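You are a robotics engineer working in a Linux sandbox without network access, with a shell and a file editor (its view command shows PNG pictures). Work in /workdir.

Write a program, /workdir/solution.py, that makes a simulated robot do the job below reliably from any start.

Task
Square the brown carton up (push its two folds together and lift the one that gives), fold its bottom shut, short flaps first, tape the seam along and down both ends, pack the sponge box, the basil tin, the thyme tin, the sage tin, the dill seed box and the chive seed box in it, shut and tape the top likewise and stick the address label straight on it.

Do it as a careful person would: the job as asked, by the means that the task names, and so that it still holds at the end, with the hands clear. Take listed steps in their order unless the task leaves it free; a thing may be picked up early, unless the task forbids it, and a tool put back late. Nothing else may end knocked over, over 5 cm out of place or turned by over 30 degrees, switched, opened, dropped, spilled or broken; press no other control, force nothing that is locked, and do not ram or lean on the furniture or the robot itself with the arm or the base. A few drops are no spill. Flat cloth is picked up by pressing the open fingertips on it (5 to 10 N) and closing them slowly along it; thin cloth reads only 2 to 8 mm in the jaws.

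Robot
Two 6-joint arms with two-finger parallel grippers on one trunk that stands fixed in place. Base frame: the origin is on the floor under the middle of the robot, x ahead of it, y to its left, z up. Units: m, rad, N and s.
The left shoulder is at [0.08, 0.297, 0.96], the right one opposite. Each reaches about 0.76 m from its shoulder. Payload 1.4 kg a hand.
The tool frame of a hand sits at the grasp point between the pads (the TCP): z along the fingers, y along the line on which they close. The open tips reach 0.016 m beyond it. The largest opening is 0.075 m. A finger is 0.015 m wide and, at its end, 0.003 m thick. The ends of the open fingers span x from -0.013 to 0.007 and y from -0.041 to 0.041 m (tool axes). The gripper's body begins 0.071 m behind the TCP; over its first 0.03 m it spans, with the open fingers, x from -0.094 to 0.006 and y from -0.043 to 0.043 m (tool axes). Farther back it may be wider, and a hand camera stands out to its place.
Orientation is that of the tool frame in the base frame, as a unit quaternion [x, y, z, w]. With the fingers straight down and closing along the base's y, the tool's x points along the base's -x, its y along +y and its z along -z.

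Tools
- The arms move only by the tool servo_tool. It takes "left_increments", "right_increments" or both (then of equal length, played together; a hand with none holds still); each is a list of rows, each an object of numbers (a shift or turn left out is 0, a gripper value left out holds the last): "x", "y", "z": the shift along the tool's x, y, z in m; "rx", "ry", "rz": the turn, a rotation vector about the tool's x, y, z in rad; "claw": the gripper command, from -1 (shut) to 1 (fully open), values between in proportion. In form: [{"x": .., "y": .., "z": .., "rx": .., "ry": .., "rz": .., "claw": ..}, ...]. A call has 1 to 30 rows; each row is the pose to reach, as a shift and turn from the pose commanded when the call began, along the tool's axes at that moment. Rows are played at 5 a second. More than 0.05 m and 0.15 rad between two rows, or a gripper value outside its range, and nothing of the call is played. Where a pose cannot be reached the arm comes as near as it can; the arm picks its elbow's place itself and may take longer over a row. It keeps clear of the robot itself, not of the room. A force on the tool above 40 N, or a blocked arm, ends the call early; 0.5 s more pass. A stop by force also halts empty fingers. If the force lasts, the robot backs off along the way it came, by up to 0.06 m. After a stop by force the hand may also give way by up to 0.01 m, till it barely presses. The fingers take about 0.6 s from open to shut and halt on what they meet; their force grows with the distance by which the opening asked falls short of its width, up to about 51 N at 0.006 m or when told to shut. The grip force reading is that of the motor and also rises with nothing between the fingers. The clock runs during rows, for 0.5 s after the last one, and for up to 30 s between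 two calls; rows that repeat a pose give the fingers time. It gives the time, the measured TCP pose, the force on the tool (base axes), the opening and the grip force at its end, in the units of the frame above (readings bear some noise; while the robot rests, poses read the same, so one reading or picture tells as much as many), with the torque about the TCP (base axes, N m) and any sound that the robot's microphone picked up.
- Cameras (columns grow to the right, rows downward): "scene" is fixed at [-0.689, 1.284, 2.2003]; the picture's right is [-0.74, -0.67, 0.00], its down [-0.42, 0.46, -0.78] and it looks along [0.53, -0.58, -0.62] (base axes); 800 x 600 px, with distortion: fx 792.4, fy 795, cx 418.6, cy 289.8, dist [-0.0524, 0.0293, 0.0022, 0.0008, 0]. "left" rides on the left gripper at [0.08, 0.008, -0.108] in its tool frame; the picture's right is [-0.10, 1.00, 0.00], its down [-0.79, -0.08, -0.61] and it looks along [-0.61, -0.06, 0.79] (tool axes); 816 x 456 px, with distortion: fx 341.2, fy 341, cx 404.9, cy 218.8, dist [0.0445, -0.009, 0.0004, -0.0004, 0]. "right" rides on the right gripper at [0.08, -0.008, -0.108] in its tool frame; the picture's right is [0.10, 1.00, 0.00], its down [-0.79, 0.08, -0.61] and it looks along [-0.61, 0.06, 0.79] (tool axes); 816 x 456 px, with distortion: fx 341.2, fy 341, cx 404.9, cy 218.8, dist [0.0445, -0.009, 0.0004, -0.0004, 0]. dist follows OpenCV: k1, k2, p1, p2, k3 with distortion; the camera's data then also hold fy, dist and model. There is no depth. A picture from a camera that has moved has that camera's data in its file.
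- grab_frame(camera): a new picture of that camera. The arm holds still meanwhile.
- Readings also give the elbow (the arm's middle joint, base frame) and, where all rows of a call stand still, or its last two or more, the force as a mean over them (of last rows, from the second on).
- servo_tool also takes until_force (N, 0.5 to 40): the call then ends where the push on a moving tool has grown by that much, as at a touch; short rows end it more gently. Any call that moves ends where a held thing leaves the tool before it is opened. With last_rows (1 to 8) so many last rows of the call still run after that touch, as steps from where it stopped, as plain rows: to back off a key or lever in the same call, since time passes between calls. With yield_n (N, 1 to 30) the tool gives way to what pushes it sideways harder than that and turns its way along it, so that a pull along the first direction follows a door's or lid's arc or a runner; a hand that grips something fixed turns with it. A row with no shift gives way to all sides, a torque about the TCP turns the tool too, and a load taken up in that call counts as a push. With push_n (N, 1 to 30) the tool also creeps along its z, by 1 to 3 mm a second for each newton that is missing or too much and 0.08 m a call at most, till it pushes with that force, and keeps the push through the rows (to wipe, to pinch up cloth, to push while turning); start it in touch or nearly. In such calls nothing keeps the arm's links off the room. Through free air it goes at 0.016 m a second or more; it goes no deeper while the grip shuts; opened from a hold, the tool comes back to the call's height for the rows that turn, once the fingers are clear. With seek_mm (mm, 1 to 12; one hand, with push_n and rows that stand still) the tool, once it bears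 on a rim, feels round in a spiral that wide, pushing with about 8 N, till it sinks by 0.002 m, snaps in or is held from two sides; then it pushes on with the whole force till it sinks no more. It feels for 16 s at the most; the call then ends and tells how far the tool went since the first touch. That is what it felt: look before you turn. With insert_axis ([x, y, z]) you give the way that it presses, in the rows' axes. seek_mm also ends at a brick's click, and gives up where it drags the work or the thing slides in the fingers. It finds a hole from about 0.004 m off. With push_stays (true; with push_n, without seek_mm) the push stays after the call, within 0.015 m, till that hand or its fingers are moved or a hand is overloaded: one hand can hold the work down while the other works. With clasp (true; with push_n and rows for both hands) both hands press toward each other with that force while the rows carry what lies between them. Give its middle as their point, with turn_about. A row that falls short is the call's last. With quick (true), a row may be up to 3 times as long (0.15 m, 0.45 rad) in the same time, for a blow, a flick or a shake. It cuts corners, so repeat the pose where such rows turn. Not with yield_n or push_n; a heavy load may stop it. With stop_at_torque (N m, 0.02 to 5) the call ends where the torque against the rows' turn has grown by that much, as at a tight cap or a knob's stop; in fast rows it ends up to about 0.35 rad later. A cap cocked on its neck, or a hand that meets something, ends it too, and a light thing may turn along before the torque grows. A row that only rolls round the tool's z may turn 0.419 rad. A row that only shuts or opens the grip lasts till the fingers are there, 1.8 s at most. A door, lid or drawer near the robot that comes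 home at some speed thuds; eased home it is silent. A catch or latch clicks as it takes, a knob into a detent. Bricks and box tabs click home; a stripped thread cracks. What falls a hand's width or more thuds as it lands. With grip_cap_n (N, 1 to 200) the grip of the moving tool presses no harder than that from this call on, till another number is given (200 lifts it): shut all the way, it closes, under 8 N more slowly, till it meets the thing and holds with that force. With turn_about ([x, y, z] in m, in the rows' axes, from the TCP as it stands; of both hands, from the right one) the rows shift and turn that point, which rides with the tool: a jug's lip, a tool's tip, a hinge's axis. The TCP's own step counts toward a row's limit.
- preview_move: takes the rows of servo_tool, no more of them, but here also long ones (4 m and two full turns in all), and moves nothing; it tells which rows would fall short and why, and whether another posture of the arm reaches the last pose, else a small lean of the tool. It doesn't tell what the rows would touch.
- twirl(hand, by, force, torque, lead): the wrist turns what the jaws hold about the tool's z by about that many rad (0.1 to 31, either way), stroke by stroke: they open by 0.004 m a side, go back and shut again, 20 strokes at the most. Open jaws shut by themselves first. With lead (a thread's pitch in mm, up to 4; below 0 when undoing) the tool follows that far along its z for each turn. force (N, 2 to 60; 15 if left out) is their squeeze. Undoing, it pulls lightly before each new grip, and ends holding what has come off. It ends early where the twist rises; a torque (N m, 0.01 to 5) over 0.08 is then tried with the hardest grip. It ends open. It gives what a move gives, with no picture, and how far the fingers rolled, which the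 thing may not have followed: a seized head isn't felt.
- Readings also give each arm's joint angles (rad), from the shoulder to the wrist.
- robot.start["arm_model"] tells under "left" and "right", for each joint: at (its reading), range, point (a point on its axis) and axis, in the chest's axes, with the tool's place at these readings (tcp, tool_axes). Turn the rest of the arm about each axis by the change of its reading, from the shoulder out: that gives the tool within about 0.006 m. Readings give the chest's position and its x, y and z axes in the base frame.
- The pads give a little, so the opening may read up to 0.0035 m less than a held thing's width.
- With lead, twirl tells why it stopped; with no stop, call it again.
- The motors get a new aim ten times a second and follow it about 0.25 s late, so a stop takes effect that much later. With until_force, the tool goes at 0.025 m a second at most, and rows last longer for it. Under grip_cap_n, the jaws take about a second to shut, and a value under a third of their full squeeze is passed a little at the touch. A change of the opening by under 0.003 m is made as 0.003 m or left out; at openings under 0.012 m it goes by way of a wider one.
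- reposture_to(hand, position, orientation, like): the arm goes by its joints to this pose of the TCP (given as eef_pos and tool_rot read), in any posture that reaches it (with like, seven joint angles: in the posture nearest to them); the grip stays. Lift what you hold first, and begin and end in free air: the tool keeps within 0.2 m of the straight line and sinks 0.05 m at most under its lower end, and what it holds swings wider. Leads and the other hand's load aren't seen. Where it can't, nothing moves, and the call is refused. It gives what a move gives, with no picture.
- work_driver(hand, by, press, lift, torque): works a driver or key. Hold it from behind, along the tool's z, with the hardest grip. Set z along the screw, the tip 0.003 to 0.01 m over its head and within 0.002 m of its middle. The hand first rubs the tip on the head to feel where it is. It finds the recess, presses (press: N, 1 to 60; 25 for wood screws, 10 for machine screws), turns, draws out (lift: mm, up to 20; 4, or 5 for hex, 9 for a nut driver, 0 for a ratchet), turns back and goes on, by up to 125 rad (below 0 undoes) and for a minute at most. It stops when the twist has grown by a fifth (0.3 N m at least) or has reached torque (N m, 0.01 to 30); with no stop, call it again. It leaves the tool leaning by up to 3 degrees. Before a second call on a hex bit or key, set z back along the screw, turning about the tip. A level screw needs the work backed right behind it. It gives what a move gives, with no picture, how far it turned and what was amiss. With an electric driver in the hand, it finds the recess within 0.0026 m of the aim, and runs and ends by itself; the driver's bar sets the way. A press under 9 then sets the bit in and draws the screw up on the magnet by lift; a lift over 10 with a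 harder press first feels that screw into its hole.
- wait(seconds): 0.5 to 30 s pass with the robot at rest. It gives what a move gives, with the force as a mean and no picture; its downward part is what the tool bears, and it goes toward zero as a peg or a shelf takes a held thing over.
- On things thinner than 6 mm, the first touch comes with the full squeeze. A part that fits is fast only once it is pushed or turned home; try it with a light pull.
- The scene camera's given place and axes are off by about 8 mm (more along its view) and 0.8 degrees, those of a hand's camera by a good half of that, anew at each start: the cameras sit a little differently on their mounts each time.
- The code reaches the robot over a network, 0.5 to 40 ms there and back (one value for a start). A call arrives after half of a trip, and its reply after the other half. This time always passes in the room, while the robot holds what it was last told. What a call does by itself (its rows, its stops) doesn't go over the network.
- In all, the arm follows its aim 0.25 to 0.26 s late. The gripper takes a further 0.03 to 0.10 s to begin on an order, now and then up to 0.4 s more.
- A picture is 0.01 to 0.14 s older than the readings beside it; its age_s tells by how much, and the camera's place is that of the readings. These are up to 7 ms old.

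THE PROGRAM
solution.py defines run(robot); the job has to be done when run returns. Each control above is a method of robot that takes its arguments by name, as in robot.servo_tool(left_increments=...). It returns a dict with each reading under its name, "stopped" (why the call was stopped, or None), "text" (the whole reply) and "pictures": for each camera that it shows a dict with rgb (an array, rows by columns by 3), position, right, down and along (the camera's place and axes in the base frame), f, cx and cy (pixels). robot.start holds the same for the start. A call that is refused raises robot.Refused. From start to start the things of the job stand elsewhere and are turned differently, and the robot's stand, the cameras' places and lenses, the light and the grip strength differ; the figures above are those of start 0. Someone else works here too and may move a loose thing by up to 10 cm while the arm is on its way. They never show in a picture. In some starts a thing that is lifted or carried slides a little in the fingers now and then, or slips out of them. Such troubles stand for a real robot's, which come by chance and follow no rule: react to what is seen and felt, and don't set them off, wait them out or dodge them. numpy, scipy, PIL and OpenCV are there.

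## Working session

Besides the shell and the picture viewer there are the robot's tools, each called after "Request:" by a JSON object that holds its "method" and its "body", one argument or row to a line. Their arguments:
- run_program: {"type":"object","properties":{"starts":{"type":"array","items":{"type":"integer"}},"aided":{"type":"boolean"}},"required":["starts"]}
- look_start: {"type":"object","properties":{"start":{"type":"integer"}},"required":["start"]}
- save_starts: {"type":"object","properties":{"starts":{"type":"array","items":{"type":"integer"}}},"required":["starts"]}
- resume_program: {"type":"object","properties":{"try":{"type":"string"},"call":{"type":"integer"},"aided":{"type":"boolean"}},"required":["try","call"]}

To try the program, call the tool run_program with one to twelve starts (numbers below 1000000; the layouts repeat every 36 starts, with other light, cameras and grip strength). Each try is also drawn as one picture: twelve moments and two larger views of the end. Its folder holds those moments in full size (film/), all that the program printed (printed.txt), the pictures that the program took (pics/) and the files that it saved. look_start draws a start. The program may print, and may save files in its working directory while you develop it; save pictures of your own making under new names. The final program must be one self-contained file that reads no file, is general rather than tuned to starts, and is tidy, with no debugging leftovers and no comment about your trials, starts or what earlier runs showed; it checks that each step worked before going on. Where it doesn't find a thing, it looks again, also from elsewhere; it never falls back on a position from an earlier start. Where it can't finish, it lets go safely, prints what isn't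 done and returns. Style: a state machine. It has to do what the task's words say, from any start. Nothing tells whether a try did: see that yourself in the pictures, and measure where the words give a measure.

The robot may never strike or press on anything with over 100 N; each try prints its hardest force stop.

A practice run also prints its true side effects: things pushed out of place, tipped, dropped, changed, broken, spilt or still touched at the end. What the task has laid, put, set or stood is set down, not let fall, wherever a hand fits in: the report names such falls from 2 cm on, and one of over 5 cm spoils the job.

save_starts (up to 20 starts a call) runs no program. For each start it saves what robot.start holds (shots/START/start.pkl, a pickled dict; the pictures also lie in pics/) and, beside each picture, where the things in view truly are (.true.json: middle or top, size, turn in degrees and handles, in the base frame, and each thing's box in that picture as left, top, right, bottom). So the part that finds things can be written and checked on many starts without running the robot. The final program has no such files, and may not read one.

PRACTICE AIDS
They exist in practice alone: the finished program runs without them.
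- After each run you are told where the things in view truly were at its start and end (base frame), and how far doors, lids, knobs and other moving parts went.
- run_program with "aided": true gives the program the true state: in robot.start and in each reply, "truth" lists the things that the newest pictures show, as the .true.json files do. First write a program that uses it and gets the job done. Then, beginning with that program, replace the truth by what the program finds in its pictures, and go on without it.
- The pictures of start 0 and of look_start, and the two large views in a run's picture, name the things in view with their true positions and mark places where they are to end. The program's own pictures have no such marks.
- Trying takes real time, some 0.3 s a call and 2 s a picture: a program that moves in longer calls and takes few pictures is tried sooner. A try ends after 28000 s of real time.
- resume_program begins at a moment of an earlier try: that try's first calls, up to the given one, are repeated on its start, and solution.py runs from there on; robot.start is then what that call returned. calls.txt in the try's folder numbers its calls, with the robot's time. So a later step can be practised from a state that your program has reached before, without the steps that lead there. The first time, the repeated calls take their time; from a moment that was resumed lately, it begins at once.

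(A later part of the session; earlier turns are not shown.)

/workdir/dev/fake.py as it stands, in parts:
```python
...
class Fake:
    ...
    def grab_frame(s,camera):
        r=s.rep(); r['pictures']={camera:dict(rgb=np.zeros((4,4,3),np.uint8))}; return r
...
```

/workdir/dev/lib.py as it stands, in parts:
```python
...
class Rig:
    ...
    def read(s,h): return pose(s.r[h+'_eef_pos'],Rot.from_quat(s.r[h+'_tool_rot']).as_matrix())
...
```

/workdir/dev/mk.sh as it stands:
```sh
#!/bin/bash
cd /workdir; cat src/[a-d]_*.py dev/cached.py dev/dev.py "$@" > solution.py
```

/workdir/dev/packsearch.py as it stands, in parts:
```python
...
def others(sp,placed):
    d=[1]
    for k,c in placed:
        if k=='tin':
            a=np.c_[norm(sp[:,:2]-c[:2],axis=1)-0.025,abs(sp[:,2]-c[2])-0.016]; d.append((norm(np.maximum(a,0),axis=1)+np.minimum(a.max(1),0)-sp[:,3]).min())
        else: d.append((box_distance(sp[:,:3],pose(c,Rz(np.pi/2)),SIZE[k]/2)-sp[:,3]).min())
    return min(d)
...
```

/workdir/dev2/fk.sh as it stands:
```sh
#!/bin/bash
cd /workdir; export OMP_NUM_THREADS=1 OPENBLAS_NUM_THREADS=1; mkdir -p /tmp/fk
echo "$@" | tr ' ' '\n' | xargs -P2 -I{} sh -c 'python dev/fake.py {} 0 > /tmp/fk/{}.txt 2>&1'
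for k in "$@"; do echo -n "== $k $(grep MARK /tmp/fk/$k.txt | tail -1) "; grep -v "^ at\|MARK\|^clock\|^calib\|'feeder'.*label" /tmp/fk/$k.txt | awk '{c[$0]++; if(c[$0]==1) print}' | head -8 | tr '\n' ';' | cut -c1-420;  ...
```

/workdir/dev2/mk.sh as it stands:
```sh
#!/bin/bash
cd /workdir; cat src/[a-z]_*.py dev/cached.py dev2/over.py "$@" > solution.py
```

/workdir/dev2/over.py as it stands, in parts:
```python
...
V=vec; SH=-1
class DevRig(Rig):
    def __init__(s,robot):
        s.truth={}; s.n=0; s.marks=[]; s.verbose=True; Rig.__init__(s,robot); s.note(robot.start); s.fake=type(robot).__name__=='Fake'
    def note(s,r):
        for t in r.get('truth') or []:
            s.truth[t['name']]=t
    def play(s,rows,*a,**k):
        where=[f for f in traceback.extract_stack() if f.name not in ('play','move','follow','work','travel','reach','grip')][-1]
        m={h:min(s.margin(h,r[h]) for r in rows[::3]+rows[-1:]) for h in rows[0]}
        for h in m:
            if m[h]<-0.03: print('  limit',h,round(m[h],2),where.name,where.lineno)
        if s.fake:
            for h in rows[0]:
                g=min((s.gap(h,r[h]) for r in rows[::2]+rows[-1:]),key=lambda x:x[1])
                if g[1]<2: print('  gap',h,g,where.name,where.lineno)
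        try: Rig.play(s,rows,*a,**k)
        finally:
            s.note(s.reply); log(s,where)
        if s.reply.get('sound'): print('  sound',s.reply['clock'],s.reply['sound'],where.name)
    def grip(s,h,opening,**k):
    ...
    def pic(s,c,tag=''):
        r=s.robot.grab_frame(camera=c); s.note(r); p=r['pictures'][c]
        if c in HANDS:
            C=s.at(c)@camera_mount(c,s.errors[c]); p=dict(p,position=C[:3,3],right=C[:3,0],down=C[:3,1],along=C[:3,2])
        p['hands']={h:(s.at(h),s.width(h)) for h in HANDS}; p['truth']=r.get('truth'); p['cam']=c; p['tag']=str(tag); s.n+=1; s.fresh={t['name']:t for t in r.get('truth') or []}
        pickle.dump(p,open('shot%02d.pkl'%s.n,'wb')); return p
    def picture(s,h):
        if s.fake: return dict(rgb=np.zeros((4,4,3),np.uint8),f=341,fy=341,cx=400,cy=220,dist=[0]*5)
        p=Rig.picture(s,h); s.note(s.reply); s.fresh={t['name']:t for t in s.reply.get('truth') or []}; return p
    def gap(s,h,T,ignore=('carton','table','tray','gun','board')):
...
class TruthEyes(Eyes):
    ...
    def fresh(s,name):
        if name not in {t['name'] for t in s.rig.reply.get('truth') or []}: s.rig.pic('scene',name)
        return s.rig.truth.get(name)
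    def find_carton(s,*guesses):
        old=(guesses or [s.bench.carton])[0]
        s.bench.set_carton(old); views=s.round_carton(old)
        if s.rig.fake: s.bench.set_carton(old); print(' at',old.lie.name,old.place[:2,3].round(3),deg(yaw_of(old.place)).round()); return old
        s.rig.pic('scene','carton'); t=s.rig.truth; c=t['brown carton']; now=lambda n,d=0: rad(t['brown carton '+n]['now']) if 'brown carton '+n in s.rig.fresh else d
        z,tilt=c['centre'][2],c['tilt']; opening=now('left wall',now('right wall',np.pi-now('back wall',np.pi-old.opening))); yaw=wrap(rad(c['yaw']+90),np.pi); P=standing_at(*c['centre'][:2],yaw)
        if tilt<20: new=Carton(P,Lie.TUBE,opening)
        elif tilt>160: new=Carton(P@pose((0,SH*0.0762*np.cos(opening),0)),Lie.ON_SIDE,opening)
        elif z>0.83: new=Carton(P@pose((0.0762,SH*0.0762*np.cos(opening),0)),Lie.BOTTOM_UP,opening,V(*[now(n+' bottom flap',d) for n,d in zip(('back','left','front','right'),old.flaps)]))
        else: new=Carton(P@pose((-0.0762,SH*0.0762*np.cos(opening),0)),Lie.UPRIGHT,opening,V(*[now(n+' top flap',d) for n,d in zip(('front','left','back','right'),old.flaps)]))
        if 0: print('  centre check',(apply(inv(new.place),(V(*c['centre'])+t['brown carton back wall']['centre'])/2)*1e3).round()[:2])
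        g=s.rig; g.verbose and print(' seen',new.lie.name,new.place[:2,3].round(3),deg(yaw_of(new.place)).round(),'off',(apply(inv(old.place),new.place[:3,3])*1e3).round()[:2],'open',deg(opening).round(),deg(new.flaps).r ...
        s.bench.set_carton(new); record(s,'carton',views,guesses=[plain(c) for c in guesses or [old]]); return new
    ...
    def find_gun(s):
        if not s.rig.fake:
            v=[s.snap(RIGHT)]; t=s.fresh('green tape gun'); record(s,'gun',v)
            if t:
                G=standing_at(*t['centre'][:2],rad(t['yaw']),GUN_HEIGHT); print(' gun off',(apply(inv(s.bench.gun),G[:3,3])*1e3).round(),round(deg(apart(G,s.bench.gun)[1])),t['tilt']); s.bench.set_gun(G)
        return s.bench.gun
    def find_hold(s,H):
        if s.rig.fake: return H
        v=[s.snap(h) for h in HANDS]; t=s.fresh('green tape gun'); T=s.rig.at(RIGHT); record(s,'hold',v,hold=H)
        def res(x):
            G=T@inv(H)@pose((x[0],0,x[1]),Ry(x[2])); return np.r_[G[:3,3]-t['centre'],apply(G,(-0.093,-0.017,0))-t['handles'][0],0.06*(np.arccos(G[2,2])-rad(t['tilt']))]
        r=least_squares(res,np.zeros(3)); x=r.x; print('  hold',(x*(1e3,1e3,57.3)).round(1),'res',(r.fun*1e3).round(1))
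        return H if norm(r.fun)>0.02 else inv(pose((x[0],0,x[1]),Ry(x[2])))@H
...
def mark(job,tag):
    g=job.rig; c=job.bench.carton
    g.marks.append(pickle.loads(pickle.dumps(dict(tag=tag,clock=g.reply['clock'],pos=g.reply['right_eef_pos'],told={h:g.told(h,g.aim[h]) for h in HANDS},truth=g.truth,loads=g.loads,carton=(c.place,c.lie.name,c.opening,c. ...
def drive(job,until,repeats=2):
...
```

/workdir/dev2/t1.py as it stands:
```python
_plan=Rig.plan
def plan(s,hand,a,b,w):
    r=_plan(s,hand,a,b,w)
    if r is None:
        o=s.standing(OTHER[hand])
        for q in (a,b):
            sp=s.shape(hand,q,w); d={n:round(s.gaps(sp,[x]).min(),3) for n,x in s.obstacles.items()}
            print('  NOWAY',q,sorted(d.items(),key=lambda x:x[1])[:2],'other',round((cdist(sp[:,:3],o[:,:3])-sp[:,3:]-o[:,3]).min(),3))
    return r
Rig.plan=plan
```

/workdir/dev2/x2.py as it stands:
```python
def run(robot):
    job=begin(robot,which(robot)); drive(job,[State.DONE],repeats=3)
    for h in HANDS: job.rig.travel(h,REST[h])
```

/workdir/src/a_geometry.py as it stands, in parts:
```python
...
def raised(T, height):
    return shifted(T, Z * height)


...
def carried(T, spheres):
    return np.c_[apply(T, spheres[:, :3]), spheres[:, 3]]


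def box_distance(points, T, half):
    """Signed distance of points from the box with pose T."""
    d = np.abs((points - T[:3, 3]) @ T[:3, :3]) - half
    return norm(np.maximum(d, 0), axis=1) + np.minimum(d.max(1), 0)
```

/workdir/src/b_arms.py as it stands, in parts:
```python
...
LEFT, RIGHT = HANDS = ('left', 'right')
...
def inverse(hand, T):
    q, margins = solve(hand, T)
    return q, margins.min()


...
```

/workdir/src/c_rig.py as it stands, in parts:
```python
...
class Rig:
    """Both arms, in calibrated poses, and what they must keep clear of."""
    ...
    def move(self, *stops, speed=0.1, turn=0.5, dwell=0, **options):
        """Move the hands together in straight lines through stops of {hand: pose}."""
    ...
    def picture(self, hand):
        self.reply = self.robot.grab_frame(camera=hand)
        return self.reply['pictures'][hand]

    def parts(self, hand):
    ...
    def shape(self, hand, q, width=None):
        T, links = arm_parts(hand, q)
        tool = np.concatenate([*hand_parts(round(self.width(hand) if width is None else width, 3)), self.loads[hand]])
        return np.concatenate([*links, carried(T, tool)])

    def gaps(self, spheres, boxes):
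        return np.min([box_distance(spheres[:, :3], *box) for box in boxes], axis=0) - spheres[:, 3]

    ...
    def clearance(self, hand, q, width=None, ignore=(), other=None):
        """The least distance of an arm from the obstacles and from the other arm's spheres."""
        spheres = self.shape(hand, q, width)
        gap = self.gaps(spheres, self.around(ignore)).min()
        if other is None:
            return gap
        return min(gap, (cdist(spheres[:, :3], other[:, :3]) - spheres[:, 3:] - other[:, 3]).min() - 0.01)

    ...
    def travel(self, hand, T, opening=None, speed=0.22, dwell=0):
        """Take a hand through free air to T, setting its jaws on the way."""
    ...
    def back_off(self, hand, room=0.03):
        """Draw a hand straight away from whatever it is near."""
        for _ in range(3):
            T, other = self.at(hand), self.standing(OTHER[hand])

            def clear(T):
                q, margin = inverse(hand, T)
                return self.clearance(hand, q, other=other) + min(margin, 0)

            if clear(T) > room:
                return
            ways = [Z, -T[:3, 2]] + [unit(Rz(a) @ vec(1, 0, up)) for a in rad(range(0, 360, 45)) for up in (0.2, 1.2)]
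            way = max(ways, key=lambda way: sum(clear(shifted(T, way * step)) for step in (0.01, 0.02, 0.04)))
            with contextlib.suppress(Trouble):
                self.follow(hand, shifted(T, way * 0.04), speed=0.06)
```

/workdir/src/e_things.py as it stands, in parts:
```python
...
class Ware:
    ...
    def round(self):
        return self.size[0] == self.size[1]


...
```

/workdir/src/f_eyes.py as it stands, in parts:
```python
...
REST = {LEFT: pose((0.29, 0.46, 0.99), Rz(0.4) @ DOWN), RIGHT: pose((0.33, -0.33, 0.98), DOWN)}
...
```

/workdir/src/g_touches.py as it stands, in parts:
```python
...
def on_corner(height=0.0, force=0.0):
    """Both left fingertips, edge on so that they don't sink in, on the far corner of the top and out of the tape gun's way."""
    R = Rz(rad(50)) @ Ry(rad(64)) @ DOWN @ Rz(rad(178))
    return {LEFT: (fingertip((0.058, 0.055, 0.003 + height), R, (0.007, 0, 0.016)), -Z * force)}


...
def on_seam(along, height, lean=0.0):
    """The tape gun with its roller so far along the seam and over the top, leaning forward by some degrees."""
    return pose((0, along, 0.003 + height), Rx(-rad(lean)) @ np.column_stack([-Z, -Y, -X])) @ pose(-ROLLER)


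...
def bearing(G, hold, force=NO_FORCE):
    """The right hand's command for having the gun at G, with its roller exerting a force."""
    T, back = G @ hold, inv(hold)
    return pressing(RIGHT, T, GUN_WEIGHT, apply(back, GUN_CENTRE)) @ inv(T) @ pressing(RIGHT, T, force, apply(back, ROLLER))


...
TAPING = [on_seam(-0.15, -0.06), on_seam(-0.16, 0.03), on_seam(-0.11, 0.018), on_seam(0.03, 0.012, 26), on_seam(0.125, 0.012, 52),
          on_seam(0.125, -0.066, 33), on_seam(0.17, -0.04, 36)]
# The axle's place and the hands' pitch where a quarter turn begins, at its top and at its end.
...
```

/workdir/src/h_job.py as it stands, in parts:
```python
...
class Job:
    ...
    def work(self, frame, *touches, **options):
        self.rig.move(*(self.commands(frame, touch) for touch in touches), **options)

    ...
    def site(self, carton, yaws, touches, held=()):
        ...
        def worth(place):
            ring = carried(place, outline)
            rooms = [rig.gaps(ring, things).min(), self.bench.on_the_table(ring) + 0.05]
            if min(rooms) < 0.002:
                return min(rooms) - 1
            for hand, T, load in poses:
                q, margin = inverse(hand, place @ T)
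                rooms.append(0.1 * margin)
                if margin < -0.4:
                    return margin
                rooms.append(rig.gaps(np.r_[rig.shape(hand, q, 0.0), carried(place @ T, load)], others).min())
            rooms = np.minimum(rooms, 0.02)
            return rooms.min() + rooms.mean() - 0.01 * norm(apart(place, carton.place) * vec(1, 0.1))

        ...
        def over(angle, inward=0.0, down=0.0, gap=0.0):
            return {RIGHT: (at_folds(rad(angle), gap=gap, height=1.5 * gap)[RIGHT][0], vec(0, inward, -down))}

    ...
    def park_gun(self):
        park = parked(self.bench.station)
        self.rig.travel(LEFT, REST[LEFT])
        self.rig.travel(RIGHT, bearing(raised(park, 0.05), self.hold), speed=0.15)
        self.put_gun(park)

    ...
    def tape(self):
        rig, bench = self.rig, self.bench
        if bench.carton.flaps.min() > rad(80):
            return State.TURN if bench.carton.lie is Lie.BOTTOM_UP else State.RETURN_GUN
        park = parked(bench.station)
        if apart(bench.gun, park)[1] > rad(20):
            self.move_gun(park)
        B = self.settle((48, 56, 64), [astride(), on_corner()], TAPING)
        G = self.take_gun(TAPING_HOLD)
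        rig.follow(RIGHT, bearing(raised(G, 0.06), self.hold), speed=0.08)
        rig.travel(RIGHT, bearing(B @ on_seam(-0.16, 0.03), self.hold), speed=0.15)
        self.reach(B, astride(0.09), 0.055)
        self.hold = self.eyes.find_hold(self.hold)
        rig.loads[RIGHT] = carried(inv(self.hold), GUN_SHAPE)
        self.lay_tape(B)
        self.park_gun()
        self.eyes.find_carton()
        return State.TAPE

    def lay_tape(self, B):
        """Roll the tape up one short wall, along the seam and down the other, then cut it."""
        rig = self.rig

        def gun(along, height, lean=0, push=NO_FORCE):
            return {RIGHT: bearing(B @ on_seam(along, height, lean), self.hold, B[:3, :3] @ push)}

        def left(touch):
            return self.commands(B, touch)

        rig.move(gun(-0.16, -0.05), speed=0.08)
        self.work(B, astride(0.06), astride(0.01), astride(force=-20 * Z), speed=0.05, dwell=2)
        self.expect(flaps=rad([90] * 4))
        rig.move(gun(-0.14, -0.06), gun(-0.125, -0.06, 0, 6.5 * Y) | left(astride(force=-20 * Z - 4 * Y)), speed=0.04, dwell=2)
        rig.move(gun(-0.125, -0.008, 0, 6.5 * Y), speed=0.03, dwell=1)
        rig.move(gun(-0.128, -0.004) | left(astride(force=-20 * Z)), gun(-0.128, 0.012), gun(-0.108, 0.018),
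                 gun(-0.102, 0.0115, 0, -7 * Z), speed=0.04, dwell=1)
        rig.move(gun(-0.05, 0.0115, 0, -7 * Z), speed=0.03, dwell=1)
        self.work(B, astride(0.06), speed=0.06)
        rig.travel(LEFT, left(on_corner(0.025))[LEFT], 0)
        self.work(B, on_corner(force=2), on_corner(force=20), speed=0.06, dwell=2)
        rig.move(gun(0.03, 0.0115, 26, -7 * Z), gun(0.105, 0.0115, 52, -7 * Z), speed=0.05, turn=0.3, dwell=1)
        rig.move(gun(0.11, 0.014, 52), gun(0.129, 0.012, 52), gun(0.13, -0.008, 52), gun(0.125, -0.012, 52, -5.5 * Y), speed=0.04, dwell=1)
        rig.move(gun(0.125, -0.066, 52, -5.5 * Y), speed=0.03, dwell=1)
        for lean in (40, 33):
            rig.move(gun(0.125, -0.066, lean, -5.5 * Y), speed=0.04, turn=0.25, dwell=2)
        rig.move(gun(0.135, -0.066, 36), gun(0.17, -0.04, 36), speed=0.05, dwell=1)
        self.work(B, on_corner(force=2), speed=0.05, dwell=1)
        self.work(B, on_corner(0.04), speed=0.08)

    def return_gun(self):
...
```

```bash
cd /workdir && python - <<'EOF'
def sub(f,a,b):
    s=open(f).read(); assert s.count(a)==1,(f,a,s.count(a)); open(f,'w').write(s.replace(a,b))
sub('src/h_job.py','''            for hand, T, load in poses:
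                q, margin = inverse(hand, place @ T)
                rooms.append(0.1 * margin)
                if margin < -0.4:
                    return margin
                rooms.append(rig.gaps(np.r_[rig.shape(hand, q, 0.0), carried(place @ T, load)], others).min())
''','''            arms = {}
            for hand, T, load in poses:
                q, margin = inverse(hand, place @ T)
                if margin < -0.4:
                    return margin
                arms[hand] = rig.shape(hand, q, 0.0)
                rooms += [0.1 * margin, rig.gaps(np.r_[arms[hand], carried(place @ T, load)], others).min()]
                if len(load):
                    rooms.append(between(arms[LEFT], arms[RIGHT]))
''')
sub('src/c_rig.py',"min(gap, (cdist(spheres[:, :3], other[:, :3]) - spheres[:, 3:] - other[:, 3]).min() - 0.01)","min(gap, between(spheres, other) - 0.01)")
sub('src/a_geometry.py','''def box_distance(''','''def between(spheres, others):
    return (cdist(spheres[:, :3], others[:, :3]) - spheres[:, 3:] - others[:, 3]).min()


def box_distance(''')
sub('src/h_job.py','''        self.rig.travel(LEFT, REST[LEFT])
        self.rig.travel(RIGHT, bearing(raised(park''','''        with contextlib.suppress(Trouble):
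            self.rig.travel(LEFT, REST[LEFT])
        self.rig.travel(RIGHT, bearing(raised(park''')
EOF
dev2/mk.sh dev2/t1.py dev2/x2.py; dev2/fk.sh 4 14 0 9; grep -h "48\|56\|64" /tmp/fk/{4,14,0,9}.txt | grep "^ at" | uniq; sed -i 's/s.verbose=True/s.verbose=False/' dev2/over.py;  dev2/mk.sh dev2/x2.py
```

```text
== 4 MARK DONE30 1179.4   limit left -0.07 pick 1439;  limit left -0.21 pick 1433;  limit left -0.27 pick 1439;
== 14 MARK DONE30 1196.2   NOWAY [ 0.1419  0.3151  2.0605  0.2482  0.5288 -0.9527] [('carton', np.float64(0.039)), ('stand', np.float64(0.098))] other 0.028;  NOWAY [-0.5797  0.1959  1.5701  1.3756  1.5708 -0.1797] [('stand', np.float64(0.1)), ('tray', np.float64(0.226))] other 0.059;  NOWAY [ 1.4448  0.4929  2.109  -1.0819  2.1778 -0.6512] [('stand', np.float64(0.03)), ('carton', np.float64(0.032))] other 0.028;  NOWAY [-0.233   0.2086  2.2
== 0 MARK DONE30 1192.7 
== 9 MARK DONE30 1196.8 
 at TUBE [0.488 0.15 ] -10.0
 at BOTTOM_UP [0.41  0.048] 10.0
 at BOTTOM_UP [0.41 0.03] 48.0
 at UPRIGHT [0.428 0.03 ] 48.0
 at BOTTOM_UP [0.428 0.03 ] 48.0
 at UPRIGHT [0.428 0.03 ] 48.0
 at BOTTOM_UP [ 0.41  -0.048] 48.0
 at UPRIGHT [0.428 0.   ] 48.0
 at TUBE [0.488 0.03 ] 0.0
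 at TUBE [ 0.488 -0.09 ] 0.0
 at BOTTOM_UP [0.5  0.03] 56.0
 at UPRIGHT [0.5   0.012] 48.0
```

```bash
cd /workdir && python - <<'EOF'
def sub(f,a,b):
    s=open(f).read(); assert s.count(a)==1,(f,a,s.count(a)); open(f,'w').write(s.replace(a,b))
sub('src/h_job.py','''        rig.move(gun(0.135, -0.066, 36), gun(0.17, -0.04, 36), speed=0.05, dwell=1)
        self.work(B, on_corner(force=2), speed=0.05, dwell=1)
        self.work(B, on_corner(0.04), speed=0.08)
''','''        rig.move(gun(0.135, -0.066, 36), gun(0.155, -0.04, 40), speed=0.05)
        self.work(B, on_corner(force=2), speed=0.05, dwell=1)
        rig.move(gun(0.15, 0.035, 45) | left(on_corner(0.04)), gun(0.03, 0.045, 26), gun(-0.08, 0.05), speed=0.09)
''')
sub('src/g_touches.py','on_seam(0.17, -0.04, 36)]','on_seam(0.155, -0.04, 40), on_seam(0.15, 0.035, 45)]')
sub('src/h_job.py','''        with contextlib.suppress(Trouble):
            self.rig.travel(LEFT, REST[LEFT])
        self.rig.travel(RIGHT, bearing(raised(park''','''        self.rig.travel(RIGHT, bearing(raised(park''')
sub('src/h_job.py','''        self.lay_tape(B)
        self.park_gun()''','''        self.lay_tape(B)
        rig.travel(LEFT, REST[LEFT])
        self.park_gun()''')
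EOF
dev2/mk.sh dev2/t1.py dev2/x2.py; dev2/fk.sh 4 14; dev2/mk.sh dev2/x2.py
```

```text
== 4 MARK DONE30 1169.4   limit left -0.07 pick 1438;  limit left -0.21 pick 1432;  limit left -0.27 pick 1438;
== 14 MARK DONE30 1174.8 
```

Request:
{"method": "run_program", "body": {
  "starts": [0,2,3,5],
  "aided": true
}}

```text
start 0: the program crashed; ended at 8 s after 3 calls; force stops 0; side effects: none; picture: runs/081_start0/film.png
truly, at the start (base frame, m): brown carton middle [0.469, 0.024, 0.742], turned -103.0 degrees; sponge box middle [0.555, 0.342, 0.77], turned -76.0 degrees; brown carton inside top [0.426, 0.034, 0.818], turned -103.0 degrees; basil tin middle [0.407, 0.215, 0.765], turned -87.0 degrees; thyme tin middle [0.494, 0.231, 0.765], turned -79.0 degrees; sage tin middle [0.58, 0.248, 0.765], turned -71.0 degrees; dill seed box middle [0.387, 0.309, 0.761], turned -82.0 degrees; chive seed box middle [0.467, 0.325, 0.761], turned -79.0 degrees; address label middle [0.545, -0.509, 0.824], turned -87.0 degrees; brown carton back bottom flap middle [0.349, -0.102, 0.751], turned to 0.0 degrees (shut 90.0, open 0.0); brown carton front bottom flap middle [0.382, 0.044, 0.742], turned to 0.0 degrees (shut 90.0, open 0.0); brown carton left bottom flap middle [0.394, 0.077, 0.748], turned to 0.0 degrees (shut 90.0, open 0.0); brown carton back wall middle [0.435, -0.122, 0.751], turned to 178.0 degrees (shut 90.0, open 0.0); goods board middle [0.484, 0.281, 0.744], turned -79.0 degrees; brown carton left wall middle [0.477, 0.058, 0.748], turned to 2.0 degrees (shut 90.0, open 0.0); brown carton back top flap middle [0.522, -0.142, 0.751], turned to 0.0 degrees (shut 90.0, open 0.0)
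truly, at the end (base frame, m): brown carton middle [0.469, 0.024, 0.742], turned -103.0 degrees; sponge box middle [0.555, 0.342, 0.77], turned -76.0 degrees; brown carton inside top [0.426, 0.034, 0.818], turned -103.0 degrees; basil tin middle [0.407, 0.215, 0.765], turned -87.0 degrees; thyme tin middle [0.494, 0.231, 0.765], turned -79.0 degrees; sage tin middle [0.58, 0.248, 0.765], turned -71.0 degrees; dill seed box middle [0.387, 0.309, 0.761], turned -82.0 degrees; chive seed box middle [0.467, 0.325, 0.761], turned -79.0 degrees; address label middle [0.545, -0.509, 0.824], turned -87.0 degrees; goods board middle [0.484, 0.281, 0.744], turned -79.0 degrees; brown carton right bottom flap middle [0.345, -0.138, 0.744], turned to -0.0 degrees (shut 90.0, open 0.0); brown carton right wall middle [0.428, -0.157, 0.744], turned to 2.0 degrees (shut 90.0, open 0.0); green tape gun middle [0.542, -0.373, 0.778], turned 3.0 degrees; brown carton back bottom flap middle [0.349, -0.102, 0.751], turned to 0.0 degrees (shut 90.0, open 0.0); brown carton back wall middle [0.435, -0.122, 0.751], turned to 178.0 degrees (shut 90.0, open 0.0); brown carton right top flap middle [0.51, -0.176, 0.744], turned to -0.0 degrees (shut 90.0, open 0.0)
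truly, parts that move: brown carton back bottom flap turns from 90 (shut) to 0 (open) degrees: 0 at the start, 0 to 0 on the way, 0 at the end; brown carton front bottom flap turns from 90 (shut) to 0 (open) degrees: 0 at the start, 0 to 0 on the way, 0 at the end; brown carton left bottom flap turns from 90 (shut) to 0 (open) degrees: 0 at the start, 0 to 0 on the way, 0 at the end; brown carton back wall turns from 90 (shut) to 0 (open) degrees: 178 at the start, 178 to 178 on the way, 178 at the end; brown carton left wall turns from 90 (shut) to 0 (open) degrees: 2 at the start, 2 to 2 on the way, 2 at the end; brown carton back top flap turns from 90 (shut) to 0 (open) degrees: 0 at the start, 0 to 0 on the way, 0 at the end; brown carton right bottom flap turns from 90 (shut) to 0 (open) degrees: -0 at the start, -0 to -0 on the way, -0 at the end; brown carton right wall turns from 90 (shut) to 0 (open) degrees: 2 at the start, 2 to 2 on the way, 2 at the end
Traceback (most recent call last):
  File "solution.py", line 1676, in run
    job=begin(robot,which(robot)); drive(job,[State.DONE],repeats=3)
  File "solution.py", line 1639, in begin
    table,views,marks=job.eyes.calibrate(); record(job.eyes,'survey',table+views,marks=marks); b.forget('unseen'); print('calibrated',round(g.reply['clock']),'cpu',round(time.process_time()-t0),'marks',np.shape(marks))
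                      ~~~~~~~~~~~~~~~~~~^^
  File "solution.py", line 856, in calibrate
    table += self.look(vec(0.47, across * side, TABLE), 0.4, {hand: (azimuth, elevation)})
             ~~~~~~~~~^^^^^^^^^^^^^^^^^^^^^^^^^^^^^^^^^^^^^^^^^^^^^^^^^^^^^^^^^^^^^^^^^^^^
  File "solution.py", line 830, in look
    return [self.snap(hand) for hand in ways]
            ~~~~~~~~~^^^^^^
  File "solution.py", line 806, in snap
    return View(picture, hand, rig.joints(hand), rig.errors[hand], rig.width(hand), rig.parts(OTHER[hand]))
                               ~~~~~~~~~~^^^^^^
  File "solution.py", line 327, in joints
    return np.delete(self.reply[hand + '_joint angles'], 2)
                     ~~~~~~~~~~^^^^^^^^^^^^^^^^^^^^^^^^
KeyError: 'left_joint angles'

start 2: the program crashed; ended at 9 s after 3 calls; force stops 0; side effects: none; picture: runs/081_start2/film.png
truly, at the start (base frame, m): brown carton middle [0.407, 0.046, 0.742], turned -95.0 degrees; sponge box middle [0.321, 0.291, 0.77], turned 99.0 degrees; brown carton inside top [0.362, 0.05, 0.818], turned -95.0 degrees; basil tin middle [0.478, 0.408, 0.765], turned 89.0 degrees; thyme tin middle [0.391, 0.397, 0.765], turned 97.0 degrees; sage tin middle [0.303, 0.387, 0.765], turned 105.0 degrees; dill seed box middle [0.492, 0.312, 0.761], turned 94.0 degrees; chive seed box middle [0.41, 0.302, 0.761], turned 97.0 degrees; address label middle [0.376, -0.447, 0.824], turned -91.0 degrees; brown carton front bottom flap middle [0.318, 0.054, 0.742], turned to 0.0 degrees (shut 90.0, open 0.0); brown carton left bottom flap middle [0.325, 0.089, 0.748], turned to 0.0 degrees (shut 90.0, open 0.0); brown carton back bottom flap middle [0.305, -0.095, 0.751], turned to 0.0 degrees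 (shut 90.0, open 0.0); goods board middle [0.397, 0.348, 0.744], turned 97.0 degrees; brown carton left wall middle [0.41, 0.081, 0.748], turned to 2.0 degrees (shut 90.0, open 0.0); brown carton back wall middle [0.394, -0.103, 0.751], turned to 178.0 degrees (shut 90.0, open 0.0); brown carton left top flap middle [0.494, 0.074, 0.748], turned to 0.0 degrees (shut 90.0, open 0.0)
truly, at the end (base frame, m): brown carton middle [0.407, 0.046, 0.742], turned -95.0 degrees; sponge box middle [0.321, 0.291, 0.77], turned 99.0 degrees; brown carton inside top [0.362, 0.05, 0.818], turned -95.0 degrees; basil tin middle [0.478, 0.408, 0.765], turned 89.0 degrees; thyme tin middle [0.391, 0.397, 0.765], turned 97.0 degrees; sage tin middle [0.303, 0.387, 0.765], turned 105.0 degrees; dill seed box middle [0.492, 0.312, 0.761], turned 94.0 degrees; chive seed box middle [0.41, 0.302, 0.761], turned 97.0 degrees; address label middle [0.376, -0.447, 0.824], turned -91.0 degrees; green tape gun middle [0.382, -0.31, 0.778], turned -1.0 degrees; goods board middle [0.397, 0.348, 0.744], turned 97.0 degrees; label feeder middle [0.402, -0.447, 0.786], turned -91.0 degrees; tape board middle [0.382, -0.379, 0.744], turned -91.0 degrees; brown carton right bottom flap middle [0.306, -0.131, 0.744], turned to -0.0 degrees (shut 90.0, open 0.0); brown carton right wall middle [0.39, -0.138, 0.744], turned to 2.0 degrees (shut 90.0, open 0.0); brown carton back wall middle [0.394, -0.103, 0.751], turned to 178.0 degrees (shut 90.0, open 0.0)
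truly, parts that move: brown carton front bottom flap turns from 90 (shut) to 0 (open) degrees: 0 at the start, 0 to 0 on the way, 0 at the end; brown carton left bottom flap turns from 90 (shut) to 0 (open) degrees: 0 at the start, 0 to 0 on the way, 0 at the end; brown carton back bottom flap turns from 90 (shut) to 0 (open) degrees: 0 at the start, 0 to 0 on the way, 0 at the end; brown carton left wall turns from 90 (shut) to 0 (open) degrees: 2 at the start, 2 to 2 on the way, 2 at the end; brown carton back wall turns from 90 (shut) to 0 (open) degrees: 178 at the start, 178 to 178 on the way, 178 at the end; brown carton left top flap turns from 90 (shut) to 0 (open) degrees: 0 at the start, 0 to 0 on the way, 0 at the end; brown carton back top flap turns from 90 (shut) to 0 (open) degrees: 0 at the start, 0 to 0 on the way, 0 at the end; brown carton right bottom flap turns from 90 (shut) to 0 (open) degrees: -0 at the start, -0 to -0 on the way, -0 at the end
Traceback (most recent call last):
  File "solution.py", line 1676, in run
    job=begin(robot,which(robot)); drive(job,[State.DONE],repeats=3)
  File "solution.py", line 1639, in begin
    table,views,marks=job.eyes.calibrate(); record(job.eyes,'survey',table+views,marks=marks); b.forget('unseen'); print('calibrated',round(g.reply['clock']),'cpu',round(time.process_time()-t0),'marks',np.shape(marks))
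                      ~~~~~~~~~~~~~~~~~~^^
  File "solution.py", line 856, in calibrate
    table += self.look(vec(0.47, across * side, TABLE), 0.4, {hand: (azimuth, elevation)})
             ~~~~~~~~~^^^^^^^^^^^^^^^^^^^^^^^^^^^^^^^^^^^^^^^^^^^^^^^^^^^^^^^^^^^^^^^^^^^^
  File "solution.py", line 830, in look
    return [self.snap(hand) for hand in ways]
            ~~~~~~~~~^^^^^^
  File "solution.py", line 806, in snap
    return View(picture, hand, rig.joints(hand), rig.errors[hand], rig.width(hand), rig.parts(OTHER[hand]))
                               ~~~~~~~~~~^^^^^^
  File "solution.py", line 327, in joints
    return np.delete(self.reply[hand + '_joint angles'], 2)
                     ~~~~~~~~~~^^^^^^^^^^^^^^^^^^^^^^^^
KeyError: 'left_joint angles'

start 3: the program crashed; ended at 8 s after 3 calls; force stops 0; side effects: none; picture: runs/081_start3/film.png
truly, at the start (base frame, m): brown carton middle [0.525, 0.048, 0.742], turned -98.0 degrees; sponge box middle [0.591, 0.283, 0.77], turned 180.0 degrees; brown carton inside top [0.481, 0.054, 0.818], turned -98.0 degrees; basil tin middle [0.502, 0.458, 0.765], turned 169.0 degrees; thyme tin middle [0.498, 0.37, 0.765], turned 177.0 degrees; sage tin middle [0.494, 0.282, 0.765], turned -175.0 degrees; dill seed box middle [0.599, 0.455, 0.761], turned 175.0 degrees; chive seed box middle [0.596, 0.373, 0.761], turned 177.0 degrees; address label middle [0.5, -0.455, 0.824], turned -86.0 degrees; brown carton back bottom flap middle [0.418, -0.089, 0.751], turned to 0.0 degrees (shut 90.0, open 0.0); brown carton right bottom flap middle [0.417, -0.124, 0.744], turned to -0.0 degrees (shut 90.0, open 0.0); brown carton front bottom flap middle [0.437, 0.06, 0.742], turned to 0.0 degrees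 (shut 90.0, open 0.0); brown carton left bottom flap middle [0.446, 0.094, 0.748], turned to 0.0 degrees (shut 90.0, open 0.0); brown carton back wall middle [0.506, -0.1, 0.751], turned to 178.0 degrees (shut 90.0, open 0.0); brown carton left wall middle [0.53, 0.083, 0.748], turned to 2.0 degrees (shut 90.0, open 0.0); brown carton back top flap middle [0.594, -0.112, 0.751], turned to 0.0 degrees (shut 90.0, open 0.0)
truly, at the end (base frame, m): brown carton middle [0.525, 0.048, 0.742], turned -98.0 degrees; sponge box middle [0.591, 0.283, 0.77], turned 180.0 degrees; brown carton inside top [0.481, 0.054, 0.818], turned -98.0 degrees; basil tin middle [0.502, 0.458, 0.765], turned 169.0 degrees; thyme tin middle [0.498, 0.37, 0.765], turned 177.0 degrees; sage tin middle [0.494, 0.282, 0.765], turned -175.0 degrees; dill seed box middle [0.599, 0.455, 0.761], turned 175.0 degrees; chive seed box middle [0.596, 0.373, 0.761], turned 177.0 degrees; address label middle [0.5, -0.455, 0.824], turned -86.0 degrees; green tape gun middle [0.495, -0.319, 0.778], turned 4.0 degrees; tape board middle [0.5, -0.387, 0.744], turned -86.0 degrees; label feeder middle [0.526, -0.453, 0.786], turned -86.0 degrees; goods board middle [0.548, 0.368, 0.744], turned 177.0 degrees; brown carton right bottom flap middle [0.417, -0.124, 0.744], turned to -0.0 degrees (shut 90.0, open 0.0); brown carton back bottom flap middle [0.418, -0.089, 0.751], turned to 0.0 degrees (shut 90.0, open 0.0); brown carton right wall middle [0.501, -0.135, 0.744], turned to 2.0 degrees (shut 90.0, open 0.0)
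truly, parts that move: brown carton back bottom flap turns from 90 (shut) to 0 (open) degrees: 0 at the start, 0 to 0 on the way, 0 at the end; brown carton right bottom flap turns from 90 (shut) to 0 (open) degrees: -0 at the start, -0 to -0 on the way, -0 at the end; brown carton front bottom flap turns from 90 (shut) to 0 (open) degrees: 0 at the start, 0 to 0 on the way, 0 at the end; brown carton left bottom flap turns from 90 (shut) to 0 (open) degrees: 0 at the start, 0 to 0 on the way, 0 at the end; brown carton back wall turns from 90 (shut) to 0 (open) degrees: 178 at the start, 178 to 178 on the way, 178 at the end; brown carton left wall turns from 90 (shut) to 0 (open) degrees: 2 at the start, 2 to 2 on the way, 2 at the end; brown carton back top flap turns from 90 (shut) to 0 (open) degrees: 0 at the start, 0 to 0 on the way, 0 at the end; brown carton right wall turns from 90 (shut) to 0 (open) degrees: 2 at the start, 2 to 2 on the way, 2 at the end
Traceback (most recent call last):
  File "solution.py", line 1676, in run
    job=begin(robot,which(robot)); drive(job,[State.DONE],repeats=3)
  File "solution.py", line 1639, in begin
    table,views,marks=job.eyes.calibrate(); record(job.eyes,'survey',table+views,marks=marks); b.forget('unseen'); print('calibrated',round(g.reply['clock']),'cpu',round(time.process_time()-t0),'marks',np.shape(marks))
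                      ~~~~~~~~~~~~~~~~~~^^
  File "solution.py", line 856, in calibrate
    table += self.look(vec(0.47, across * side, TABLE), 0.4, {hand: (azimuth, elevation)})
             ~~~~~~~~~^^^^^^^^^^^^^^^^^^^^^^^^^^^^^^^^^^^^^^^^^^^^^^^^^^^^^^^^^^^^^^^^^^^^
  File "solution.py", line 830, in look
    return [self.snap(hand) for hand in ways]
            ~~~~~~~~~^^^^^^
  File "solution.py", line 806, in snap
    return View(picture, hand, rig.joints(hand), rig.errors[hand], rig.width(hand), rig.parts(OTHER[hand]))
                               ~~~~~~~~~~^^^^^^
  File "solution.py", line 327, in joints
    return np.delete(self.reply[hand + '_joint angles'], 2)
                     ~~~~~~~~~~^^^^^^^^^^^^^^^^^^^^^^^^
KeyError: 'left_joint angles'

start 5: the program crashed; ended at 9 s after 3 calls; force stops 0; side effects: none; picture: runs/081_start5/film.png
truly, at the start (base frame, m): sponge box middle [0.41, 0.459, 0.77], turned 69.0 degrees; brown carton inside top [0.475, 0.158, 0.818], turned -109.0 degrees; basil tin middle [0.605, 0.482, 0.765], turned 59.0 degrees; thyme tin middle [0.524, 0.516, 0.765], turned 67.0 degrees; sage tin middle [0.443, 0.551, 0.765], turned 75.0 degrees; dill seed box middle [0.569, 0.392, 0.761], turned 64.0 degrees; chive seed box middle [0.493, 0.424, 0.761], turned 67.0 degrees; address label middle [0.562, -0.358, 0.824], turned -85.0 degrees; brown carton back bottom flap middle [0.385, 0.031, 0.751], turned to 0.0 degrees (shut 90.0, open 0.0); brown carton right bottom flap middle [0.377, -0.004, 0.744], turned to -0.0 degrees (shut 90.0, open 0.0); brown carton back wall middle [0.469, 0.002, 0.751], turned to 178.0 degrees (shut 90.0, open 0.0); brown carton front bottom flap middle [0.433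, 0.172, 0.742], turned to 0.0 degrees (shut 90.0, open 0.0); brown carton left bottom flap middle [0.448, 0.204, 0.748], turned to 0.0 degrees (shut 90.0, open 0.0); brown carton back top flap middle [0.553, -0.027, 0.751], turned to 0.0 degrees (shut 90.0, open 0.0); brown carton left wall middle [0.529, 0.177, 0.748], turned to 2.0 degrees (shut 90.0, open 0.0); brown carton front top flap middle [0.601, 0.115, 0.742], turned to 0.0 degrees (shut 90.0, open 0.0)
truly, at the end (base frame, m): brown carton middle [0.517, 0.144, 0.742], turned -109.0 degrees; sponge box middle [0.41, 0.459, 0.77], turned 69.0 degrees; brown carton inside top [0.475, 0.158, 0.818], turned -109.0 degrees; basil tin middle [0.605, 0.482, 0.765], turned 59.0 degrees; thyme tin middle [0.524, 0.516, 0.765], turned 67.0 degrees; sage tin middle [0.443, 0.551, 0.765], turned 75.0 degrees; dill seed box middle [0.569, 0.392, 0.761], turned 64.0 degrees; chive seed box middle [0.493, 0.424, 0.761], turned 67.0 degrees; address label middle [0.562, -0.358, 0.824], turned -85.0 degrees; goods board middle [0.504, 0.47, 0.744], turned 67.0 degrees; brown carton left bottom flap middle [0.448, 0.204, 0.748], turned to 0.0 degrees (shut 90.0, open 0.0); label feeder middle [0.588, -0.356, 0.786], turned -85.0 degrees; brown carton front bottom flap middle [0.433, 0.172, 0.742], turned to 0.0 degrees (shut 90.0, open 0.0); tape board middle [0.561, -0.29, 0.744], turned -85.0 degrees; green tape gun middle [0.554, -0.222, 0.778], turned 5.0 degrees; brown carton left wall middle [0.529, 0.177, 0.748], turned to 2.0 degrees (shut 90.0, open 0.0)
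truly, parts that move: brown carton back bottom flap turns from 90 (shut) to 0 (open) degrees: 0 at the start, 0 to 0 on the way, 0 at the end; brown carton right bottom flap turns from 90 (shut) to 0 (open) degrees: -0 at the start, -0 to -0 on the way, -0 at the end; brown carton back wall turns from 90 (shut) to 0 (open) degrees: 178 at the start, 178 to 178 on the way, 178 at the end; brown carton front bottom flap turns from 90 (shut) to 0 (open) degrees: 0 at the start, 0 to 0 on the way, 0 at the end; brown carton left bottom flap turns from 90 (shut) to 0 (open) degrees: 0 at the start, 0 to 0 on the way, 0 at the end; brown carton back top flap turns from 90 (shut) to 0 (open) degrees: 0 at the start, 0 to 0 on the way, 0 at the end; brown carton left wall turns from 90 (shut) to 0 (open) degrees: 2 at the start, 2 to 2 on the way, 2 at the end; brown carton front top flap turns from 90 (shut) to 0 (open) degrees: 0 at the start, 0 to 0 on the way, 0 at the end
Traceback (most recent call last):
  File "solution.py", line 1676, in run
    job=begin(robot,which(robot)); drive(job,[State.DONE],repeats=3)
  File "solution.py", line 1639, in begin
    table,views,marks=job.eyes.calibrate(); record(job.eyes,'survey',table+views,marks=marks); b.forget('unseen'); print('calibrated',round(g.reply['clock']),'cpu',round(time.process_time()-t0),'marks',np.shape(marks))
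                      ~~~~~~~~~~~~~~~~~~^^
  File "solution.py", line 856, in calibrate
    table += self.look(vec(0.47, across * side, TABLE), 0.4, {hand: (azimuth, elevation)})
             ~~~~~~~~~^^^^^^^^^^^^^^^^^^^^^^^^^^^^^^^^^^^^^^^^^^^^^^^^^^^^^^^^^^^^^^^^^^^^
  File "solution.py", line 830, in look
    return [self.snap(hand) for hand in ways]
            ~~~~~~~~~^^^^^^
  File "solution.py", line 806, in snap
    return View(picture, hand, rig.joints(hand), rig.errors[hand], rig.width(hand), rig.parts(OTHER[hand]))
                               ~~~~~~~~~~^^^^^^
  File "solution.py", line 327, in joints
    return np.delete(self.reply[hand + '_joint angles'], 2)
                     ~~~~~~~~~~^^^^^^^^^^^^^^^^^^^^^^^^
KeyError: 'left_joint angles'
```

```bash
cd /workdir && python - <<'EOF'
def sub(f,a,b):
    s=open(f).read(); assert s.count(a)==1,(f,a,s.count(a)); open(f,'w').write(s.replace(a,b))
sub('src/c_rig.py','''        self.reply = self.robot.grab_frame(camera=hand)
        return self.reply['pictures'][hand]
''','''        return self.robot.grab_frame(camera=hand)['pictures'][hand]
''')
sub('dev2/over.py',"p=Rig.picture(s,h); s.note(s.reply); s.fresh={t['name']:t for t in s.reply.get('truth') or []}; return p","r=s.robot.grab_frame(camera=h); s.note(r); s.fresh={t['name']:t for t in r.get('truth') or []}; return r['pictures'][h]")
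sub('dev2/over.py',"if name not in {t['name'] for t in s.rig.reply.get('truth') or []}:","if name not in s.rig.fresh:")
sub('dev2/over.py',"s.truth={}; s.n=0;","s.truth={}; s.fresh={}; s.n=0;")
sub('dev2/over.py',"s.rig.pic('scene','carton'); t=s.rig.truth;","s.fresh('brown carton'); t=s.rig.truth;")
sub('dev2/over.py',"pickle.dump(p,open('shot%02d.pkl'%s.n,'wb')); return p","s.keep and pickle.dump(p,open('shot%02d.pkl'%s.n,'wb')); return p")
sub('dev2/over.py',"class DevRig(Rig):\n","class DevRig(Rig):\n    keep=False\n")
sub('dev2/over.py',"print('MARK',tag,round(g.reply['clock'],1))","print(tag,round(g.reply['clock']),end='; ',flush=True)")
sub('dev2/over.py',"print(' gun off',","0 and print(' gun off',")
sub('dev2/over.py',"print('  hold',(x","0 and print('  hold',(x")
sub('dev2/over.py',"if m[h]<-0.03: print","if m[h]<-0.03 and s.fake: print")
sub('dev2/over.py',"if s.reply.get('sound'): print('  sound',s.reply['clock'],s.reply['sound'],where.name)","if s.reply.get('sound'): print('[sound',round(s.reply['clock']),s.reply['sound'],where.name,end='] ')")
EOF
sed -i 's/grep MARK/grep -o "DONE[0-9]* [0-9]*"/; s/grep -v "^ at\\|MARK/sed "s,[A-Z_]*[0-9]\\+ [0-9]\\+; ,,g" \/tmp\/fk\/$k.txt | grep -v "^ at\\|MARK/; s#\(label"\) /tmp/fk/$k.txt |#\1 |#' dev2/fk.sh; dev2/mk.sh dev2/x2.py; dev2/fk.sh 0
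```

```text
== 0 DONE30 1200 
```

Request:
{"method": "run_program", "body": {
  "starts": [0],
  "aided": true
}}

```text
start 0: the program ran to its end; ended at 500 s after 243 calls; force stops 4, the hardest at 43 N; side effects: none; picture: runs/082_start0/film.png
truly, at the start (base frame, m): brown carton middle [0.469, 0.024, 0.742], turned -103.0 degrees; sponge box middle [0.555, 0.342, 0.77], turned -76.0 degrees; brown carton inside top [0.426, 0.034, 0.818], turned -103.0 degrees; basil tin middle [0.407, 0.215, 0.765], turned -87.0 degrees; thyme tin middle [0.494, 0.231, 0.765], turned -79.0 degrees; sage tin middle [0.58, 0.248, 0.765], turned -71.0 degrees; dill seed box middle [0.387, 0.309, 0.761], turned -82.0 degrees; chive seed box middle [0.467, 0.325, 0.761], turned -79.0 degrees; address label middle [0.545, -0.509, 0.824], turned -87.0 degrees; brown carton back bottom flap middle [0.349, -0.102, 0.751], turned to 0.0 degrees (shut 90.0, open 0.0); brown carton front bottom flap middle [0.382, 0.044, 0.742], turned to 0.0 degrees (shut 90.0, open 0.0); brown carton left bottom flap middle [0.394, 0.077, 0.748], turned to 0.0 degrees (shut 90.0, open 0.0); brown carton back wall middle [0.435, -0.122, 0.751], turned to 178.0 degrees (shut 90.0, open 0.0); goods board middle [0.484, 0.281, 0.744], turned -79.0 degrees; brown carton left wall middle [0.477, 0.058, 0.748], turned to 2.0 degrees (shut 90.0, open 0.0); brown carton back top flap middle [0.522, -0.142, 0.751], turned to 0.0 degrees (shut 90.0, open 0.0)
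truly, at the end (base frame, m): brown carton middle [0.437, -0.021, 0.742], turned -100.0 degrees; sponge box middle [0.555, 0.342, 0.77], turned -76.0 degrees; brown carton inside top [0.393, -0.014, 0.818], turned -100.0 degrees; basil tin middle [0.407, 0.215, 0.765], turned -87.0 degrees; thyme tin middle [0.494, 0.231, 0.765], turned -79.0 degrees; sage tin middle [0.58, 0.248, 0.765], turned -71.0 degrees; dill seed box middle [0.387, 0.309, 0.761], turned -82.0 degrees; chive seed box middle [0.467, 0.325, 0.761], turned -79.0 degrees; address label middle [0.545, -0.509, 0.824], turned -87.0 degrees; brown carton right bottom flap middle [0.322, -0.189, 0.744], turned to 0.0 degrees (shut 90.0, open 0.0); brown carton right wall middle [0.405, -0.204, 0.744], turned to 2.0 degrees (shut 90.0, open 0.0); brown carton back bottom flap middle [0.324, -0.154, 0.751], turned to 0.4 degrees (shut 90.0, open 0.0); brown carton back wall middle [0.411, -0.169, 0.751], turned to 178.0 degrees (shut 90.0, open 0.0); brown carton right top flap middle [0.489, -0.218, 0.744], turned to 0.0 degrees (shut 90.0, open 0.0); green tape gun middle [0.542, -0.373, 0.778], turned 3.0 degrees; brown carton back top flap middle [0.499, -0.184, 0.751], turned to 0.4 degrees (shut 90.0, open 0.0)
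truly, parts that move: brown carton back bottom flap turns from 90 (shut) to 0 (open) degrees: 0 at the start, 0 to 0.7 on the way, 0.4 at the end; brown carton front bottom flap turns from 90 (shut) to 0 (open) degrees: 0 at the start, -0.1 to 0.4 on the way, 0.2 at the end; brown carton left bottom flap turns from 90 (shut) to 0 (open) degrees: 0 at the start, -0.1 to 0.3 on the way, 0.2 at the end; brown carton back wall turns from 90 (shut) to 0 (open) degrees: 178 at the start, 177.7 to 178 on the way, 178 at the end; brown carton left wall turns from 90 (shut) to 0 (open) degrees: 2 at the start, 2 to 2.3 on the way, 2 at the end; brown carton back top flap turns from 90 (shut) to 0 (open) degrees: 0 at the start, 0 to 0.5 on the way, 0.4 at the end; brown carton left top flap turns from 90 (shut) to 0 (open) degrees: 0 at the start, -0.7 to 0.1 on the way, 0.1 at the end; brown carton front top flap turns from 90 (shut) to 0 (open) degrees: 0 at the start, 0 to 1.1 on the way, 0 at the end
calibrated 153 cpu 102 marks (1603, 3)
SQUARE0 153; TROUBLE 282 stopped in row 27 (left hand): the force on the tool passed its limit at 40 N (the readings are from after the stop); the commanded pose is now the measured one [('square', 1164), ('open_up', 1190), ('move', 369)]
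TROUBLE 342 stopped in row 23 (left hand): the force on the tool passed its limit at 40 N (the readings are from after the stop); the commanded pose is now the measured one [('square', 1164), ('open_up', 1190), ('move', 369)]
TROUBLE 380 stopped in row 24 (left hand): the force on the tool passed its limit at 40 N (the readings are from after the stop); the commanded pose is now the measured one [('square', 1164), ('open_up', 1190), ('move', 369)]
TROUBLE 440 stopped in row 22 (left hand): the force on the tool passed its limit at 43 N (the readings are from after the stop); the commanded pose is now the measured one [('square', 1164), ('open_up', 1190), ('move', 369)]
```

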